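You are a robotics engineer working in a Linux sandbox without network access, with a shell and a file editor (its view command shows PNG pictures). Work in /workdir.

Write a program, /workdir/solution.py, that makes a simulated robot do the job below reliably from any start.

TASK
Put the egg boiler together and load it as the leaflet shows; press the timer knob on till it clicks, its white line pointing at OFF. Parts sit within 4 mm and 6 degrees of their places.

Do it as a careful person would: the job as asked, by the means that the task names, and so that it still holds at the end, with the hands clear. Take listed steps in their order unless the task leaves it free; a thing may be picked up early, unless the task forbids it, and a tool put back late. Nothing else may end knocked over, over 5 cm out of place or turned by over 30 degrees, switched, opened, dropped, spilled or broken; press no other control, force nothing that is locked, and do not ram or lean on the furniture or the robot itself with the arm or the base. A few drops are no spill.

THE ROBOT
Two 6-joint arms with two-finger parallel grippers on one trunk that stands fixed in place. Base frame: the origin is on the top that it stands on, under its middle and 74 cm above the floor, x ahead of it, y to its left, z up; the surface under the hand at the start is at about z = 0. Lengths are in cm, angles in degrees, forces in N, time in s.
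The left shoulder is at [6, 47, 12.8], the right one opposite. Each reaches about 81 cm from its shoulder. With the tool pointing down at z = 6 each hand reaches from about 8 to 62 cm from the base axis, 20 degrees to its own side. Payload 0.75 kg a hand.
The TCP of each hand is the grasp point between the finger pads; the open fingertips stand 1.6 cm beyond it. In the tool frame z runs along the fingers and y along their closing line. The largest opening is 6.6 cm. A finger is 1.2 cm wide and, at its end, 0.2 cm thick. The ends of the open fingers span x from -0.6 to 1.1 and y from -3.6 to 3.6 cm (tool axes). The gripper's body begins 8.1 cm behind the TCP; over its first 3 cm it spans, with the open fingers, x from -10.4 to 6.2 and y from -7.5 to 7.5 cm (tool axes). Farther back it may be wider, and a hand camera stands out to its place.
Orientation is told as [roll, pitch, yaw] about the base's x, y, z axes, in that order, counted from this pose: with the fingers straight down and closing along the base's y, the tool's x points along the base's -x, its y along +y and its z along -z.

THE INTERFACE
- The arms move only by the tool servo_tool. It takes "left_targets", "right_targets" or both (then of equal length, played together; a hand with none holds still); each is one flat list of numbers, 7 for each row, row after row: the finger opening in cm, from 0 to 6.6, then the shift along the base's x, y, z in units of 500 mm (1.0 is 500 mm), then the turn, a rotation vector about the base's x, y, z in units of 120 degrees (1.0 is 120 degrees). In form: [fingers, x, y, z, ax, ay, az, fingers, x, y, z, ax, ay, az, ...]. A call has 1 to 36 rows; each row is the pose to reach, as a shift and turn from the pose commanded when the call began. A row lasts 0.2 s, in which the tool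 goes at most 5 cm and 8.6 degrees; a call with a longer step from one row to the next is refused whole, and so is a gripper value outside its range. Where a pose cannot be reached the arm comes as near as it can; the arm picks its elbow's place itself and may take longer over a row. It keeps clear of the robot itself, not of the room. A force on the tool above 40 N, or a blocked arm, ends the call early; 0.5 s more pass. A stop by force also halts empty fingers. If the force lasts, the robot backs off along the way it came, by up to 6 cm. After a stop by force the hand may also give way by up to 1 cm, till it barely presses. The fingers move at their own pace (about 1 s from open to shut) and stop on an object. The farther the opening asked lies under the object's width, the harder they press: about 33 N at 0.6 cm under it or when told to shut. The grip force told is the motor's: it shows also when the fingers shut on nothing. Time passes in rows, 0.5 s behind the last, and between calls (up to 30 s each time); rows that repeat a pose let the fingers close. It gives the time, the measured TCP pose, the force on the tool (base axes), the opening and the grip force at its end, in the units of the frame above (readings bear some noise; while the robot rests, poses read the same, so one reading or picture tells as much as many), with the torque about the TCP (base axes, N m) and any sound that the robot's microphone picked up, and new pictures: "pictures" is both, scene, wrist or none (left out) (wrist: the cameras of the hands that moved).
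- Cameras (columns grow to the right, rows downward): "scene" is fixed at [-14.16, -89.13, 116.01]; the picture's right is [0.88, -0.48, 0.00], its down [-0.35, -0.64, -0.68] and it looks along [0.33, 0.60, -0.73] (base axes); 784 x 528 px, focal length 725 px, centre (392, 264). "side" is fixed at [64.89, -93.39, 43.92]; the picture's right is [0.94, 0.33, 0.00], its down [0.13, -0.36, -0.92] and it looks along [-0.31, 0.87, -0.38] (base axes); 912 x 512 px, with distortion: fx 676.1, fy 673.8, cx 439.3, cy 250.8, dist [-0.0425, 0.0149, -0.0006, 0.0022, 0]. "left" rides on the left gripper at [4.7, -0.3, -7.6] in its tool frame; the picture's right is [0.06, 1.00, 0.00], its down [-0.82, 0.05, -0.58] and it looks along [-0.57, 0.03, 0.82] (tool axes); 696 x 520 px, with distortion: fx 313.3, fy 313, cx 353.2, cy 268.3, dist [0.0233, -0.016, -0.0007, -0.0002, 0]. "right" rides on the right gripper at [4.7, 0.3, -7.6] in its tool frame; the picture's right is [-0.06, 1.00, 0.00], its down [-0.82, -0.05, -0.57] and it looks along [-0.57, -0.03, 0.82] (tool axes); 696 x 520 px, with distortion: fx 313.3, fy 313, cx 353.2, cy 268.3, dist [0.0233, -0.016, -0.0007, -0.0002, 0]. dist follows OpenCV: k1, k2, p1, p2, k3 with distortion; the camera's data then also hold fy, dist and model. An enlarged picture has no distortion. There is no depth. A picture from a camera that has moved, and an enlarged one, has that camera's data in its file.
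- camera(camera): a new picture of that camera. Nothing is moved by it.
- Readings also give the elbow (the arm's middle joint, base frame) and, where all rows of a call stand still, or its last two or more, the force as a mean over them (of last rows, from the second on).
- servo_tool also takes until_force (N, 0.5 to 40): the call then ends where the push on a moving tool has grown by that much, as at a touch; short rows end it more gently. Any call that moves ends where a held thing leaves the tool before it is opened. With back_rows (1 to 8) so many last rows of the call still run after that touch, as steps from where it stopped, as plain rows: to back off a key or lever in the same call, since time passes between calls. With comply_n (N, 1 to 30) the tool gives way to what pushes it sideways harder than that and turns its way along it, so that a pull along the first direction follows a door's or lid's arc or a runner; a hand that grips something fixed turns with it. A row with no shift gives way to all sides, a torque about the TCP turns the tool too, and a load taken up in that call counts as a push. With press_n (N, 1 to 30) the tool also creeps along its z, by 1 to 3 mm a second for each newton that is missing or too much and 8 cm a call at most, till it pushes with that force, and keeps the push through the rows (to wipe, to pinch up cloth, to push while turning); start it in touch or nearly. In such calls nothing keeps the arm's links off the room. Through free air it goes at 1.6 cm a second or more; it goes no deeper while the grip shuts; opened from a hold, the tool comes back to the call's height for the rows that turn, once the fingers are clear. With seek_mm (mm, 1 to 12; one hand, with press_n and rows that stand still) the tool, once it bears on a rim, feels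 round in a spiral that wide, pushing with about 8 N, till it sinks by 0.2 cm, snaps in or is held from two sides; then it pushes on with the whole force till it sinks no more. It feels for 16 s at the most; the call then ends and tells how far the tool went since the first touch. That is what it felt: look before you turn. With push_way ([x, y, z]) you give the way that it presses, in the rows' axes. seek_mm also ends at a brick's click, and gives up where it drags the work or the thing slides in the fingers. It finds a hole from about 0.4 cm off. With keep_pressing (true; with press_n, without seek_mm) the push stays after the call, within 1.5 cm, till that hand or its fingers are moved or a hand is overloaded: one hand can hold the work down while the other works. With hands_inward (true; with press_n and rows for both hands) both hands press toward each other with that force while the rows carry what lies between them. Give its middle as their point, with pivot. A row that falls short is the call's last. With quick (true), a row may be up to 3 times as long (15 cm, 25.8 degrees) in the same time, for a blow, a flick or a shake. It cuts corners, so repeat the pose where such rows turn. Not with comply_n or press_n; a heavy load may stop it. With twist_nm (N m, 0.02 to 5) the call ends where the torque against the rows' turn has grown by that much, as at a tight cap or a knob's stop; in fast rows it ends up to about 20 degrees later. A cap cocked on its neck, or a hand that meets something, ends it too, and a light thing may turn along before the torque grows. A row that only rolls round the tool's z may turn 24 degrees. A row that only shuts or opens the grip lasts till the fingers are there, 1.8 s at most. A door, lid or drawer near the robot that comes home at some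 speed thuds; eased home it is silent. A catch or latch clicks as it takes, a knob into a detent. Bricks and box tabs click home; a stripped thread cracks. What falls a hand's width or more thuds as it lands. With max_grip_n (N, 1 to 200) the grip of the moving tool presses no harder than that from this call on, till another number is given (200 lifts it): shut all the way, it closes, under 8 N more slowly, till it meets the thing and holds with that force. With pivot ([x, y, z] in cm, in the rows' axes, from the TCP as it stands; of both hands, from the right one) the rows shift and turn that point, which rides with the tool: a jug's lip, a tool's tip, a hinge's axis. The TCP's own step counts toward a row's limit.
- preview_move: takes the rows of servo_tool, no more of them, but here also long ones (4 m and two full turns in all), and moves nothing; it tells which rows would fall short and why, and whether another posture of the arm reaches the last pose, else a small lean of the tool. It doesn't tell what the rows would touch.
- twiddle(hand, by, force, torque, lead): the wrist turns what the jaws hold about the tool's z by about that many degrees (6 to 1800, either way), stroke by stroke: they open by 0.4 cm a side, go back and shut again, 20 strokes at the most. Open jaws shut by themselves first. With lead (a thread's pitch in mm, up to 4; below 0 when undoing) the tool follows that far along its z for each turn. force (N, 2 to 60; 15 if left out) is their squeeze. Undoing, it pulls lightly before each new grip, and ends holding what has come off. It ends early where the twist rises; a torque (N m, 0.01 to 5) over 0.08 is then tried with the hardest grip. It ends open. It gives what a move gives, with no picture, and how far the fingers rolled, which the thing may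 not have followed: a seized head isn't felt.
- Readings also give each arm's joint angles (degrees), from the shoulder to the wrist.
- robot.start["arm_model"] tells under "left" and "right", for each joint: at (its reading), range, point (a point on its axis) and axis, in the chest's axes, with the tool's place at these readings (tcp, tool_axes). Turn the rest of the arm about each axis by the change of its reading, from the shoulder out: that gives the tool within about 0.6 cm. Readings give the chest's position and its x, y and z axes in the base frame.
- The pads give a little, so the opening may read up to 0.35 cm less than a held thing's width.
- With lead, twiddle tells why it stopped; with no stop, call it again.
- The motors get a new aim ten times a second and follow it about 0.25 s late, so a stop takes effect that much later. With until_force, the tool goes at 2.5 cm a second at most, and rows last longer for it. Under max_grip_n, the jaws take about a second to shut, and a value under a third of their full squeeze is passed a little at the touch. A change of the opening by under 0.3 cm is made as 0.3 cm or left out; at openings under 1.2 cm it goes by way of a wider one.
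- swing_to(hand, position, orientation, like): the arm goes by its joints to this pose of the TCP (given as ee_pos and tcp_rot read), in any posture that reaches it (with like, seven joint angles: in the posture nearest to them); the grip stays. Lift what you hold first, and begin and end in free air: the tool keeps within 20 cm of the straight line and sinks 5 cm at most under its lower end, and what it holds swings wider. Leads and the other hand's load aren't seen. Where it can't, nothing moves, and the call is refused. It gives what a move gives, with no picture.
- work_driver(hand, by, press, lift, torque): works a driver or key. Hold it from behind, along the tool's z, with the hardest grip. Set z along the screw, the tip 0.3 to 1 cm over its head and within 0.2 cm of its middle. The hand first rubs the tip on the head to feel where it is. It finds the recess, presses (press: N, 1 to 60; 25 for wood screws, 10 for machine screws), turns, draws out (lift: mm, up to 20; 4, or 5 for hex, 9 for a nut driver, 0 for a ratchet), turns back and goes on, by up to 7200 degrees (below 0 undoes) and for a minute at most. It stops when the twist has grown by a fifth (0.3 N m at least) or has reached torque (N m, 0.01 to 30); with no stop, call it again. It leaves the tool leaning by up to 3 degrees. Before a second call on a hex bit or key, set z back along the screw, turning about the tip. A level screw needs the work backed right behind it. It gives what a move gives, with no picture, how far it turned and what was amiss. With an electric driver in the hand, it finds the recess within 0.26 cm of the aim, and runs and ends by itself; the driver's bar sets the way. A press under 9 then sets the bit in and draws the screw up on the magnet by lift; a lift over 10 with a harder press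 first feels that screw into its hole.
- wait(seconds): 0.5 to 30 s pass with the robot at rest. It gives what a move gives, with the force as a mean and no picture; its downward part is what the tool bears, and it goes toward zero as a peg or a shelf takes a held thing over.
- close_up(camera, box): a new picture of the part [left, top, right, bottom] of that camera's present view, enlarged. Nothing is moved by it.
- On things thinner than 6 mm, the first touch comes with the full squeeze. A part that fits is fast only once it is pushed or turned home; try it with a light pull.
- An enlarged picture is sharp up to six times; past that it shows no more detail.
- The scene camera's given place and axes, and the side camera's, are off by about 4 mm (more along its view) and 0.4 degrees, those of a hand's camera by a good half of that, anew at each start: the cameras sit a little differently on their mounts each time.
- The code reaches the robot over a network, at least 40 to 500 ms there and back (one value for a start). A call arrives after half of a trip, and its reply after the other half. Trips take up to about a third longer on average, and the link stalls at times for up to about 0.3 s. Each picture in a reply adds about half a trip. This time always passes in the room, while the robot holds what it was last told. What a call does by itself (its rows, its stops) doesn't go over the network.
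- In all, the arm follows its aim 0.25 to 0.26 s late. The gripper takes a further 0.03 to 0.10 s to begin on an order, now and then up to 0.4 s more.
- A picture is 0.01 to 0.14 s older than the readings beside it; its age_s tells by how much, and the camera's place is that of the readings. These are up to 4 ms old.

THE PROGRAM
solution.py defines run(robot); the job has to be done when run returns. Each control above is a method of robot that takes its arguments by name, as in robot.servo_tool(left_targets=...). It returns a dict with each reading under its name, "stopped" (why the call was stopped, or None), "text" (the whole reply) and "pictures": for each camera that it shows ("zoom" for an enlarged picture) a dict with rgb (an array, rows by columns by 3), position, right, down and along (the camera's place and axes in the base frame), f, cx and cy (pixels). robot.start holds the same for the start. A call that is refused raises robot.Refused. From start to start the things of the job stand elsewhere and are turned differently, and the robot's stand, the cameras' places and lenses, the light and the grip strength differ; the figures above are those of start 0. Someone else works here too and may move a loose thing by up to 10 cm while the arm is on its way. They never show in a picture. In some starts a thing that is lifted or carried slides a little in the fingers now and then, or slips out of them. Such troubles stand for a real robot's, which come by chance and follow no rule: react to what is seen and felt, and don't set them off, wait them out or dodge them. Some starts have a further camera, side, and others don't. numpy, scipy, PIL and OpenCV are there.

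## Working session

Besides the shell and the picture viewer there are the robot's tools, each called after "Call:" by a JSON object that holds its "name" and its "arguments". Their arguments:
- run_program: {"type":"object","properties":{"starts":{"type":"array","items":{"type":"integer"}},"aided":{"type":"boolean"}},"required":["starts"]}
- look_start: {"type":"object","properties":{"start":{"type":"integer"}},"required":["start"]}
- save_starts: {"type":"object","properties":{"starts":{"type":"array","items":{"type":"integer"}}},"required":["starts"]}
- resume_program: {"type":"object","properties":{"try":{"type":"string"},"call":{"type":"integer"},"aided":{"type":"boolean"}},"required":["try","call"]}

Start 0 reads:
clock: 0.0
left_ee_pos: [30.81, 35.67, 27.84]
left_tcp_rot: [0.5, 0.9, -0.1]
left_force: [-0.1, -0.2, 1.0]
left_moment: [0.01, -0.04, -0.02]
left_gripper_width: 6.59
left_finger_force: 0.1
left_joint angles: [24.6, -15.1, 0.0, 96.4, -0.1, 99.7, 24.5]
left_elbow: [4.1, 47.89, 43.32]
right_ee_pos: [35.06, -3.86, 23.12]
right_tcp_rot: [-0.8, 0.5, 0.4]
right_force: [0.1, -1.0, 1.2]
right_moment: [-0.05, 0.03, -0.02]
right_gripper_width: 6.59
right_finger_force: 0.1
right_joint angles: [56.0, 45.7, 0.0, 17.4, 0.0, 117.9, 55.6]
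right_elbow: [20.32, -25.8, 29.5]
chest position: [0.0, 0.0, 12.8]
chest axes: [[1.0, 0.0, 0.0], [0.0, 1.0, 0.0], [0.0, 0.0, 1.0]]
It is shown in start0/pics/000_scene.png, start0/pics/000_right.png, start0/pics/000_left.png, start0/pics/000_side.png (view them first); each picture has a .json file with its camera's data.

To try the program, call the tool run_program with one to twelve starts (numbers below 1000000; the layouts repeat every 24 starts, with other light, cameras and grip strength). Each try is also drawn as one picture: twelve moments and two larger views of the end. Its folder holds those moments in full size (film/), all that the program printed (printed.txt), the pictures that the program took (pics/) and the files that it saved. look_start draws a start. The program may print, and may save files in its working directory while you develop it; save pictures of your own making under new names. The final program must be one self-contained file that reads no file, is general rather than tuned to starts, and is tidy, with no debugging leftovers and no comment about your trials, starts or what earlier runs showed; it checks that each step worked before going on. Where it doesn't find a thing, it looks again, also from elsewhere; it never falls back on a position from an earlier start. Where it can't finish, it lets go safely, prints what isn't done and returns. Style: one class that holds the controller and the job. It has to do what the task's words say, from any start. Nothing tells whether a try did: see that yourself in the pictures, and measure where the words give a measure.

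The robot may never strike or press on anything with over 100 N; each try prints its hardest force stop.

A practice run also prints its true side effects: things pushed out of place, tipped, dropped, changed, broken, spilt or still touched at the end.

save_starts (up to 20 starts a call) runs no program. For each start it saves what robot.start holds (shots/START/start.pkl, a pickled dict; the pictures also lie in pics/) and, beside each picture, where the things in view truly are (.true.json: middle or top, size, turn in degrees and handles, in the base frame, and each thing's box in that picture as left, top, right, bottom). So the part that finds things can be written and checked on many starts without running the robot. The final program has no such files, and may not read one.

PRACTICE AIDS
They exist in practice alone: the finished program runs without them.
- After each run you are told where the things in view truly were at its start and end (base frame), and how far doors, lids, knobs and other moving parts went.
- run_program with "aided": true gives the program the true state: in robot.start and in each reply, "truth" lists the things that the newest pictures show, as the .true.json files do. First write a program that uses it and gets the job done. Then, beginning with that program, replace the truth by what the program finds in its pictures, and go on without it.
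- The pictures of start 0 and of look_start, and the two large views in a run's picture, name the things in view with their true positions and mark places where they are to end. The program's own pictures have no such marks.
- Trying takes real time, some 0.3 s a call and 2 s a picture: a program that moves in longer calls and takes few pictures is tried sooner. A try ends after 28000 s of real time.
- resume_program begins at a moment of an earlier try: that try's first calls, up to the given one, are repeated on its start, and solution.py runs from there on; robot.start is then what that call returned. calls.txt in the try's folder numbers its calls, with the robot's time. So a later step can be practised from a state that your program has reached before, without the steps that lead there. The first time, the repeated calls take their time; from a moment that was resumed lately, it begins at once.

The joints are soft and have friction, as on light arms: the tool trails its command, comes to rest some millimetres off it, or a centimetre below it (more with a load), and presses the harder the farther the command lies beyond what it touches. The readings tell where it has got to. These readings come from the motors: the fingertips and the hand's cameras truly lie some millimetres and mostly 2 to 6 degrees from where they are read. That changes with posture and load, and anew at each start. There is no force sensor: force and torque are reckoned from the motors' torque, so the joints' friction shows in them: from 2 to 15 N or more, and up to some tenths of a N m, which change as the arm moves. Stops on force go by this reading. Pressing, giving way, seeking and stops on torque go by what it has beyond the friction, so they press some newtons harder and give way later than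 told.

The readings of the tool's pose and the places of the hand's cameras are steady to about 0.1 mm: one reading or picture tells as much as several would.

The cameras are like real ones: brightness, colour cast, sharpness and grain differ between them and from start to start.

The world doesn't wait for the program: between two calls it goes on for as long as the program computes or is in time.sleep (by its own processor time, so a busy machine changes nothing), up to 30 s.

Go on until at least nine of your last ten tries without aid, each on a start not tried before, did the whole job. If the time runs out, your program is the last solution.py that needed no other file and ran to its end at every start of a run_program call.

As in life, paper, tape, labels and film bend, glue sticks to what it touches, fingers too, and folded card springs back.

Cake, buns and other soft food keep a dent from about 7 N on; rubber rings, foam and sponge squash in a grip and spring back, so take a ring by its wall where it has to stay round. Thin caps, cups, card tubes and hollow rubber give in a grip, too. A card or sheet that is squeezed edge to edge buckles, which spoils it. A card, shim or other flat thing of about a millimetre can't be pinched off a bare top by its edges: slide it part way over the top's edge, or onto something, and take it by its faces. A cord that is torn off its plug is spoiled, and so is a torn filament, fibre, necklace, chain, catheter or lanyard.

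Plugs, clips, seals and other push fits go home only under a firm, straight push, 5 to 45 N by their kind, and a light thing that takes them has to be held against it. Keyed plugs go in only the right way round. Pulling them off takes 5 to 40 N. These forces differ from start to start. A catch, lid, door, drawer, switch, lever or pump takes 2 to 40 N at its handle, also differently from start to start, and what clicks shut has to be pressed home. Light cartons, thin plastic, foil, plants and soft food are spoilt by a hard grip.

```bash
cd /workdir; ls -laR . | head -60; nproc; free -g; python3 -V
```

```text
.:
total 16
drwxr-xr-x  4 agent agent 4096 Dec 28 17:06 .
drwxr-xr-x 22 root  root  4096 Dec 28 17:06 ..
drwxr-xr-x  2 agent agent 4096 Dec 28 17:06 pics
drwxr-xr-x  3 agent agent 4096 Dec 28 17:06 start0

./pics:
total 8
drwxr-xr-x 2 agent agent 4096 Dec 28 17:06 .
drwxr-xr-x 4 agent agent 4096 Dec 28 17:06 ..

./start0:
total 12
drwxr-xr-x 3 agent agent 4096 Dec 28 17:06 .
drwxr-xr-x 4 agent agent 4096 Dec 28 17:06 ..
drwxr-xr-x 2 agent agent 4096 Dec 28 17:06 pics

./start0/pics:
total 2272
drwxr-xr-x 2 agent agent   4096 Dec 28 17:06 .
drwxr-xr-x 3 agent agent   4096 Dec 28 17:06 ..
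-rw-r--r-- 1 agent agent    273 Jan  1  1970 000_left.json
-rw-r--r-- 1 agent agent 534756 Jan  1  1970 000_left.png
-rw-r--r-- 1 agent agent    275 Jan  1  1970 000_right.json
-rw-r--r-- 1 agent agent 427883 Jan  1  1970 000_right.png
-rw-r--r-- 1 agent agent    196 Jan  1  1970 000_scene.json
-rw-r--r-- 1 agent agent 604374 Jan  1  1970 000_scene.png
-rw-r--r-- 1 agent agent    274 Jan  1  1970 000_side.json
-rw-r--r-- 1 agent agent 726061 Jan  1  1970 000_side.png
2
               total        used        free      shared  buff/cache   available
Mem:               3           0           3           0           0           3
Swap:              0           0           0
Python 3.13.15
```

View /workdir/start0/pics/000_scene.png

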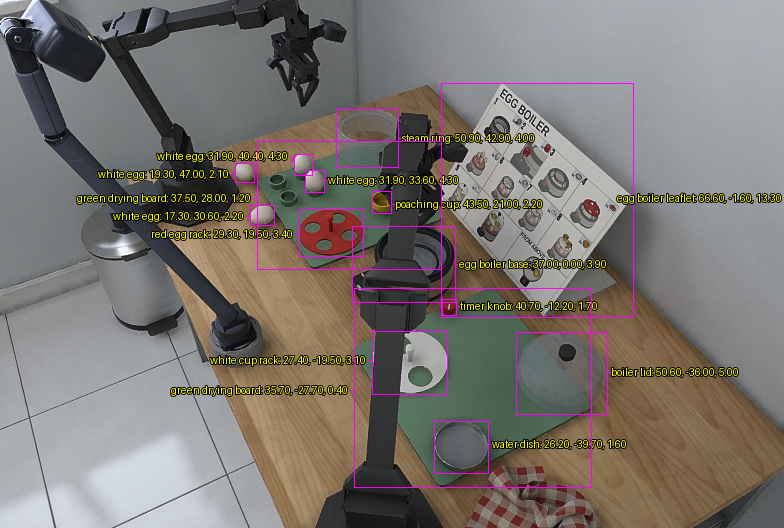

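View /workdir/start0/pics/000_right.png

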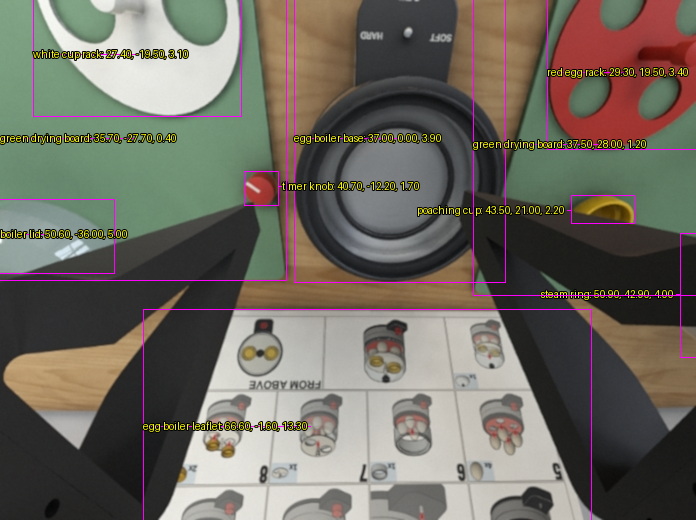

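View /workdir/start0/pics/000_left.png

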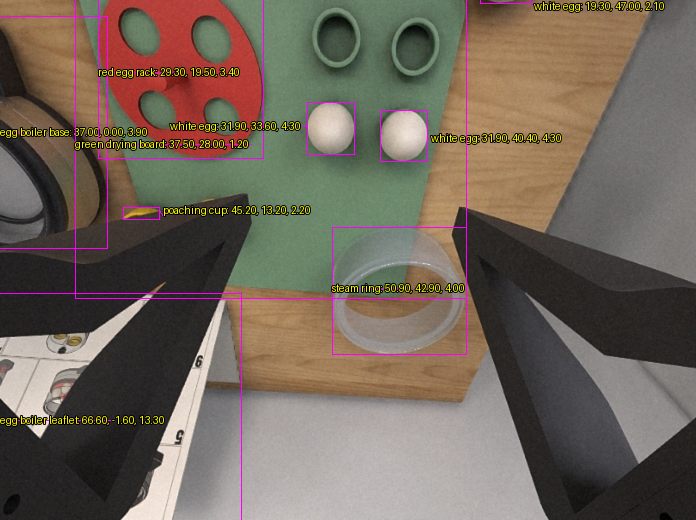

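View /workdir/start0/pics/000_side.png

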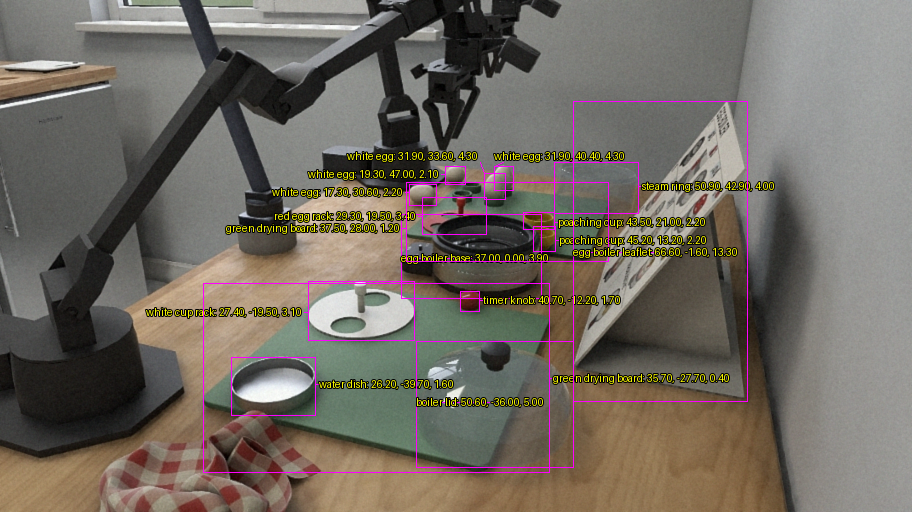

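Call:
{"name": "save_starts", "arguments": {"starts": [0,1,2,3,4,5,6,7,8,9,10,11]}}

```text
shots/0: start.pkl, pics/000_scene.true.json, pics/000_right.true.json, pics/000_left.true.json, pics/000_side.true.json
shots/1: start.pkl, pics/000_scene.true.json, pics/000_right.true.json, pics/000_left.true.json, pics/000_side.true.json
shots/2: start.pkl, pics/000_scene.true.json, pics/000_right.true.json, pics/000_left.true.json, pics/000_side.true.json
shots/3: start.pkl, pics/000_scene.true.json, pics/000_right.true.json, pics/000_left.true.json, pics/000_side.true.json
shots/4: start.pkl, pics/000_scene.true.json, pics/000_right.true.json, pics/000_left.true.json, pics/000_side.true.json
shots/5: start.pkl, pics/000_scene.true.json, pics/000_right.true.json, pics/000_left.true.json, pics/000_side.true.json
shots/6: start.pkl, pics/000_scene.true.json, pics/000_right.true.json, pics/000_left.true.json, pics/000_side.true.json
shots/7: start.pkl, pics/000_scene.true.json, pics/000_right.true.json, pics/000_left.true.json, pics/000_side.true.json
shots/8: start.pkl, pics/000_scene.true.json, pics/000_right.true.json, pics/000_left.true.json, pics/000_side.true.json
shots/9: start.pkl, pics/000_scene.true.json, pics/000_right.true.json, pics/000_left.true.json, pics/000_side.true.json
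shots/10: start.pkl, pics/000_scene.true.json, pics/000_right.true.json, pics/000_left.true.json, pics/000_side.true.json
shots/11: start.pkl, pics/000_scene.true.json, pics/000_right.true.json, pics/000_left.true.json, pics/000_side.true.json
```

```bash
cd /workdir; cat start0/pics/*.json; python3 -c "import numpy, scipy, cv2, PIL; print(numpy.__version__, scipy.__version__, cv2.__version__, PIL.__version__)"; pip list 2>/dev/null
```

```text
{"position": [26.21, 35.28, 35.42], "right": [-0.0572, 0.9983, 0.0105], "down": [0.8264, 0.0414, 0.5616], "along": [0.5602, 0.0408, -0.8274], "f": 313.3, "cx": 353.2, "cy": 268.3, "fy": 313.0, "dist": [0.0233, -0.016, -0.0007, -0.0002, 0], "model": "radial", "age_s": 0.03}{"position": [30.45, -3.57, 30.69], "right": [0.0535, 0.9985, -0.0136], "down": [0.8229, -0.0364, 0.567], "along": [0.5656, -0.0415, -0.8236], "f": 313.3, "cx": 353.2, "cy": 268.3, "fy": 313.0, "dist": [0.0233, -0.016, -0.0007, -0.0002, 0], "model": "radial", "age_s": 0.042}{"position": [-14.16, -89.13, 116.01], "right": [0.8755, -0.4831, 0.0], "down": [-0.3542, -0.6418, -0.6802], "along": [0.3286, 0.5955, -0.733], "f": 725.3, "cx": 392.0, "cy": 264.0, "age_s": 0.05}{"position": [64.89, -93.39, 43.92], "right": [0.9436, 0.3311, 0.0], "down": [0.1261, -0.3594, -0.9246], "along": [-0.3062, 0.8724, -0.3809], "f": 676.1, "cx": 439.3, "cy": 250.8, "fy": 673.8, "dist": [-0.0425, 0.0149, -0.0006, 0.0022, 0], "model": "radial", "age_s": 0.026}2.3.5 1.16.1 4.12.0 12.3.0
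```

Call:
{"name": "save_starts", "arguments": {"starts": [12,13,14,15,16,17,18,19,20,21,22,23]}}

```text
shots/12: start.pkl, pics/000_scene.true.json, pics/000_right.true.json, pics/000_left.true.json, pics/000_side.true.json
shots/13: start.pkl, pics/000_scene.true.json, pics/000_right.true.json, pics/000_left.true.json, pics/000_side.true.json
shots/14: start.pkl, pics/000_scene.true.json, pics/000_right.true.json, pics/000_left.true.json, pics/000_side.true.json
shots/15: start.pkl, pics/000_scene.true.json, pics/000_right.true.json, pics/000_left.true.json, pics/000_side.true.json
shots/16: start.pkl, pics/000_scene.true.json, pics/000_right.true.json, pics/000_left.true.json, pics/000_side.true.json
shots/17: start.pkl, pics/000_scene.true.json, pics/000_right.true.json, pics/000_left.true.json, pics/000_side.true.json
shots/18: start.pkl, pics/000_scene.true.json, pics/000_right.true.json, pics/000_left.true.json, pics/000_side.true.json
shots/19: start.pkl, pics/000_scene.true.json, pics/000_right.true.json, pics/000_left.true.json, pics/000_side.true.json
shots/20: start.pkl, pics/000_scene.true.json, pics/000_right.true.json, pics/000_left.true.json, pics/000_side.true.json
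shots/21: start.pkl, pics/000_scene.true.json, pics/000_right.true.json, pics/000_left.true.json, pics/000_side.true.json
shots/22: start.pkl, pics/000_scene.true.json, pics/000_right.true.json, pics/000_left.true.json, pics/000_side.true.json
shots/23: start.pkl, pics/000_scene.true.json, pics/000_right.true.json, pics/000_left.true.json, pics/000_side.true.json
```

```bash
cd /workdir; ls shots/0 shots/0/pics; cat shots/0/pics/000_scene.true.json; echo; python3 -c "
import pickle
d=pickle.load(open('shots/0/start.pkl','rb'))
for k,v in d.items():
    if k=='pictures':
        for c,p in v.items(): print(c,{a:(b if a!='rgb' else b.shape) for a,b in p.items()})
    else: print(k,repr(v))
"
```

```text
shots/0:
pics
start.pkl

shots/0/pics:
000_left.json
000_left.png
000_left.true.json
000_right.json
000_right.png
000_right.true.json
000_scene.json
000_scene.png
000_scene.true.json
000_side.json
000_side.png
000_side.true.json
{"time_s": 0.0, "things": [{"name": "egg boiler base", "centre": [37.0, 0.0, 3.9], "size": [16.7, 21.7, 7.8], "yaw": -90.0, "tilt": 0, "foot_top_z": [0.0, 7.8], "box": [352, 226, 455, 302]}, {"name": "water dish", "centre": [26.2, -39.7, 1.6], "size": [9.2, 9.2, 1.6], "yaw": 11.0, "tilt": 0, "foot_top_z": [0.8, 2.4], "box": [434, 421, 488, 473]}, {"name": "red egg rack", "centre": [29.3, 19.5, 3.4], "size": [14.4, 14.4, 5.2], "yaw": -90.0, "tilt": 0, "foot_top_z": [0.8, 6.0], "box": [299, 209, 363, 256]}, {"name": "white egg", "centre": [19.3, 47.0, 2.1], "size": [4.3, 4.3, 5.7], "yaw": -174.0, "tilt": 101, "foot_top_z": [-1.1, 5.3], "box": [235, 163, 254, 182]}, {"name": "white egg", "centre": [31.9, 40.4, 4.3], "size": [4.3, 4.3, 5.7], "yaw": -90.0, "tilt": 0, "foot_top_z": [1.4, 7.1], "box": [294, 154, 312, 175]}, {"name": "white egg", "centre":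 [17.3, 30.6, 2.2], "size": [4.3, 4.3, 5.7], "yaw": 89.0, "tilt": 90, "foot_top_z": [-0.5, 4.8], "box": [250, 205, 274, 225]}, {"name": "white egg", "centre": [31.9, 33.6, 4.3], "size": [4.3, 4.3, 5.7], "yaw": -90.0, "tilt": 0, "foot_top_z": [1.4, 7.1], "box": [305, 170, 324, 192]}, {"name": "steam ring", "centre": [50.9, 42.9, 4.0], "size": [16.3, 16.3, 6.8], "yaw": -137.0, "tilt": 4, "foot_top_z": [-0.1, 8.0], "box": [336, 109, 398, 167]}, {"name": "white cup rack", "centre": [27.4, -19.5, 3.1], "size": [14.4, 14.4, 4.6], "yaw": -90.0, "tilt": 0, "foot_top_z": [0.8, 5.4], "box": [372, 331, 447, 394]}, {"name": "poaching cup", "centre": [43.5, 21.0, 2.2], "size": [5.6, 5.6, 2.8], "yaw": -90.0, "tilt": 0, "foot_top_z": [0.8, 3.6], "box": [372, 191, 391, 213]}, {"name": "poaching cup", "centre": [45.2, 13.2, 2.2], "size": [5.6, 5.6, 2.8], "yaw": 102.0, "tilt": 0, "foot_top_z": [0.8, 3.6]}, {"name": "boiler lid", "centre": [50.6, -36.0, 5.0], "size": [16.3, 16.3, 8.4], "yaw": 55.0, "tilt": 0, "foot_top_z": [0.8, 9.2], "box": [516, 332, 607, 414]}, {"name": "timer knob", "centre": [40.7, -12.2, 1.7], "size": [2.8, 2.8, 1.8], "yaw": -37.0, "tilt": 0, "foot_top_z": [0.8, 2.6], "box": [442, 299, 456, 315]}, {"name": "green drying board", "centre": [37.5, 28.0, 1.2], "size": [33.0, 33.0, 2.4], "yaw": -90.0, "tilt": 0, "foot_top_z": [0.0, 2.4], "box": [257, 141, 441, 269]}, {"name": "green drying board", "centre": [35.7, -27.7, 0.4], "size": [33.0, 33.0, 0.8], "yaw": -90.0, "tilt": 0, "foot_top_z": [0.0, 0.8], "box": [354, 288, 591, 487]}, {"name": "egg boiler leaflet", "centre": [66.6, -1.6, 13.3], "size": [42.0, 19.3, 26.5], "yaw": -90.0, "tilt": 0, "foot_top_z": [0.0, 26.5], "box": [441, 83, 633, 317]}]}
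stopped None
text 'clock: 0.0\nleft_ee_pos: [30.81, 35.67, 27.84]\nleft_tcp_rot: [0.5, 0.9, -0.1]\nleft_force: [-0.1, -0.2, 1.0]\nleft_moment: [0.01, -0.04, -0.02]\nleft_gripper_width: 6.59\nleft_finger_force: 0.1\nleft_joint angles: [24.6, -15.1, 0.0, 96.4, -0.1, 99.7, 24.5]\nleft_elbow: [4.1, 47.89, 43.32]\nright_ee_pos: [35.06, -3.86, 23.12]\nright_tcp_rot: [-0.8, 0.5, 0.4]\nright_force: [0.1, -1.0, 1.2]\nright_moment: [-0.05, 0.03, -0.02]\nright_gripper_width: 6.59\nright_finger_force: 0.1\nright_joint angles: [56.0, 45.7, 0.0, 17.4, 0.0, 117.9, 55.6]\nright_elbow: [20.32, -25.8, 29.5]\nchest position: [0.0, 0.0, 12.8]\nchest axes: [[1.0, 0.0, 0.0], [0.0, 1.0, 0.0], [0.0, 0.0, 1.0]]'
clock 0.0
left_ee_pos [30.81, 35.67, 27.84]
left_tcp_rot [0.5, 0.9, -0.1]
left_force [-0.1, -0.2, 1.0]
left_moment [0.01, -0.04, -0.02]
left_gripper_width 6.59
left_finger_force 0.1
left_joint angles [24.6, -15.1, 0.0, 96.4, -0.1, 99.7, 24.5]
left_elbow [4.1, 47.89, 43.32]
right_ee_pos [35.06, -3.86, 23.12]
right_tcp_rot [-0.8, 0.5, 0.4]
right_force [0.1, -1.0, 1.2]
right_moment [-0.05, 0.03, -0.02]
right_gripper_width 6.59
right_finger_force 0.1
right_joint angles [56.0, 45.7, 0.0, 17.4, 0.0, 117.9, 55.6]
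right_elbow [20.32, -25.8, 29.5]
chest position [0.0, 0.0, 12.8]
chest axes [[1.0, 0.0, 0.0], [0.0, 1.0, 0.0], [0.0, 0.0, 1.0]]
scene {'position': array([-14.16, -89.13, 116.01]), 'right': array([ 0.8755, -0.4831,  0.    ]), 'down': array([-0.3542, -0.6418, -0.6802]), 'along': array([ 0.3286,  0.5955, -0.733 ]), 'f': 725.3, 'cx': 392.0, 'cy': 264.0, 'age_s': 0.05, 'rgb': (528, 784, 3)}
right {'position': array([30.45, -3.57, 30.69]), 'right': array([ 0.0535,  0.9985, -0.0136]), 'down': array([ 0.8229, -0.0364,  0.567 ]), 'along': array([ 0.5656, -0.0415, -0.8236]), 'f': 313.3, 'cx': 353.2, 'cy': 268.3, 'fy': 313.0, 'dist': array([ 0.0233, -0.016 , -0.0007, -0.0002,  0.    ]), 'model': 'radial', 'age_s': 0.042, 'rgb': (520, 696, 3)}
left {'position': array([26.21, 35.28, 35.42]), 'right': array([-0.0572,  0.9983,  0.0105]), 'down': array([0.8264, 0.0414, 0.5616]), 'along': array([ 0.5602,  0.0408, -0.8274]), 'f': 313.3, 'cx': 353.2, 'cy': 268.3, 'fy': 313.0, 'dist': array([ 0.0233, -0.016 , -0.0007, -0.0002,  0.    ]), 'model': 'radial', 'age_s': 0.03, 'rgb': (520, 696, 3)}
side {'position': array([ 64.89, -93.39,  43.92]), 'right': array([0.9436, 0.3311, 0.    ]), 'down': array([ 0.1261, -0.3594, -0.9246]), 'along': array([-0.3062,  0.8724, -0.3809]), 'f': 676.1, 'cx': 439.3, 'cy': 250.8, 'fy': 673.8, 'dist': array([-0.0425,  0.0149, -0.0006,  0.0022,  0.    ]), 'model': 'radial', 'age_s': 0.026, 'rgb': (512, 912, 3)}
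arm_model {'left': {'at': [24.62, -15.06, 0.0, 96.43, -0.06, 99.67, 24.47], 'range': [[-175.0, 175.0], [-104.0, 70.0], [0.0, 0.0], [2.0, 178.0], [-175.0, 175.0], [-105.0, 126.0], [-175.0, 175.0]], 'point': [[6.0, 47.0, -4.8], [6.0, 47.0, 0.0], [6.0, 47.0, 0.0], [4.14, 47.85, 30.52], [22.12, 39.61, 33.52], [31.1, 35.49, 35.02], [30.93, 35.58, 24.55]], 'axis': [[0.0, 0.0, -1.0], [0.4166, 0.9091, 0.0], [0.0, 0.0, 0.0], [0.4166, 0.9091, 0.0], [-0.8988, 0.4119, -0.15], [0.4165, 0.9091, 0.001], [0.0161, -0.0085, 0.9998]], 'slides': [False, False, False, False, False, False, False], 'tcp': [30.79, 35.66, 15.05], 'tool_axes': [[-0.9999, 0.0016, 0.0154], [0.0017, 1.0, 0.0085], [-0.0153, 0.0085, -0.9998]]}, 'right': {'at': [56.03, 45.66, 0.0, 17.44, 0.01, 117.88, 55.57], 'range': [[-175.0, 175.0], [-104.0, 70.0], [0.0, 0.0], [2.0, 178.0], [-175.0, 175.0], [-105.0, 126.0], [-175.0, 175.0]], 'point': [[6.0, -47.0, -4.8], [6.0, -47.0, 0.0], [6.0, -47.0, 0.0], [20.31, -25.75, 16.71], [30.28, -10.96, 25.76], [35.26, -3.57, 30.29], [35.16, -3.71, 19.81]], 'axis': [[0.0, 0.0, 1.0], [-0.8294, 0.5587, 0.0], [0.0, 0.0, 0.0], [-0.8294, 0.5587, 0.0], [0.4983, 0.7396, 0.4524], [-0.8294, 0.5586, 0.0002], [-0.0097, -0.0141, -0.9999]], 'slides': [False, False, False, False, False, False, False], 'tcp': [35.07, -3.85, 10.31], 'tool_axes': [[-0.9999, -0.0072, 0.009], [-0.0074, 0.9999, -0.014], [-0.0089, -0.0141, -0.9999]]}}
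```

```bash
cd /workdir; mkdir -p view; cat > mont.py <<'E'
import sys, cv2, numpy as np
def mont(files, out, cols=3, scale=1.0, labels=None):
    ims=[]
    for i,f in enumerate(files):
        im=cv2.imread(f) if isinstance(f,str) else f
        if im is None: im=np.zeros((100,100,3),np.uint8)
        im=cv2.resize(im,None,fx=scale,fy=scale,interpolation=cv2.INTER_AREA if scale<1 else cv2.INTER_CUBIC)
        t=labels[i] if labels else (f[-28:] if isinstance(f,str) else str(i))
        cv2.putText(im,t,(4,16),0,0.5,(0,255,255),1)
        ims.append(im)
    h=max(i.shape[0] for i in ims); w=max(i.shape[1] for i in ims)
    rows=(len(ims)+cols-1)//cols
    M=np.zeros((rows*h,cols*w,3),np.uint8)
    for k,im in enumerate(ims):
        M[(k//cols)*h:(k//cols)*h+im.shape[0],(k%cols)*w:(k%cols)*w+im.shape[1]]=im
    cv2.imwrite(out,M)
if __name__=='__main__':
    mont(sys.argv[4:],sys.argv[1],int(sys.argv[2]),float(sys.argv[3]))
E
python3 mont.py view/a.png 3 0.8 $(for i in 0 1 2 3 4 5 6 7 8; do echo shots/$i/pics/000_scene.png; done)
python3 - <<'E'
import json,glob,pickle
for s in range(24):
    th={}
    for f in glob.glob(f'shots/{s}/pics/*.true.json'):
        for t in json.load(open(f))['things']:
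            th[(t['name'],tuple(t['centre']))]=t
    d=pickle.load(open(f'shots/{s}/start.pkl','rb'))
    print('--',s,list(d['pictures']), d['left_ee_pos'],d['right_ee_pos'])
    print('; '.join(f"{k[0]} {k[1]} y{t['yaw']:.0f}"+(f" t{t['tilt']}" if t['tilt'] else '') for k,t in sorted(th.items())))
E
```

```text
-- 0 ['scene', 'right', 'left', 'side'] [30.81, 35.67, 27.84] [35.06, -3.86, 23.12]
boiler lid (50.6, -36.0, 5.0) y55; egg boiler base (37.0, 0.0, 3.9) y-90; egg boiler leaflet (66.6, -1.6, 13.3) y-90; green drying board (35.7, -27.7, 0.4) y-90; green drying board (37.5, 28.0, 1.2) y-90; poaching cup (43.5, 21.0, 2.2) y-90; poaching cup (45.2, 13.2, 2.2) y102; red egg rack (29.3, 19.5, 3.4) y-90; steam ring (50.9, 42.9, 4.0) y-137 t4; timer knob (40.7, -12.2, 1.7) y-37; water dish (26.2, -39.7, 1.6) y11; white cup rack (27.4, -19.5, 3.1) y-90; white egg (17.3, 30.6, 2.2) y89 t90; white egg (19.3, 47.0, 2.1) y-174 t101; white egg (31.9, 33.6, 4.3) y-90; white egg (31.9, 40.4, 4.3) y-90
-- 1 ['scene', 'right', 'left', 'side'] [25.47, 33.3, 35.27] [39.45, -47.07, 20.19]Traceback (most recent call last):
  File "<stdin>", line 9, in <module>
  File "<stdin>", line 9, in <genexpr>
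KeyError: 'yaw'
```

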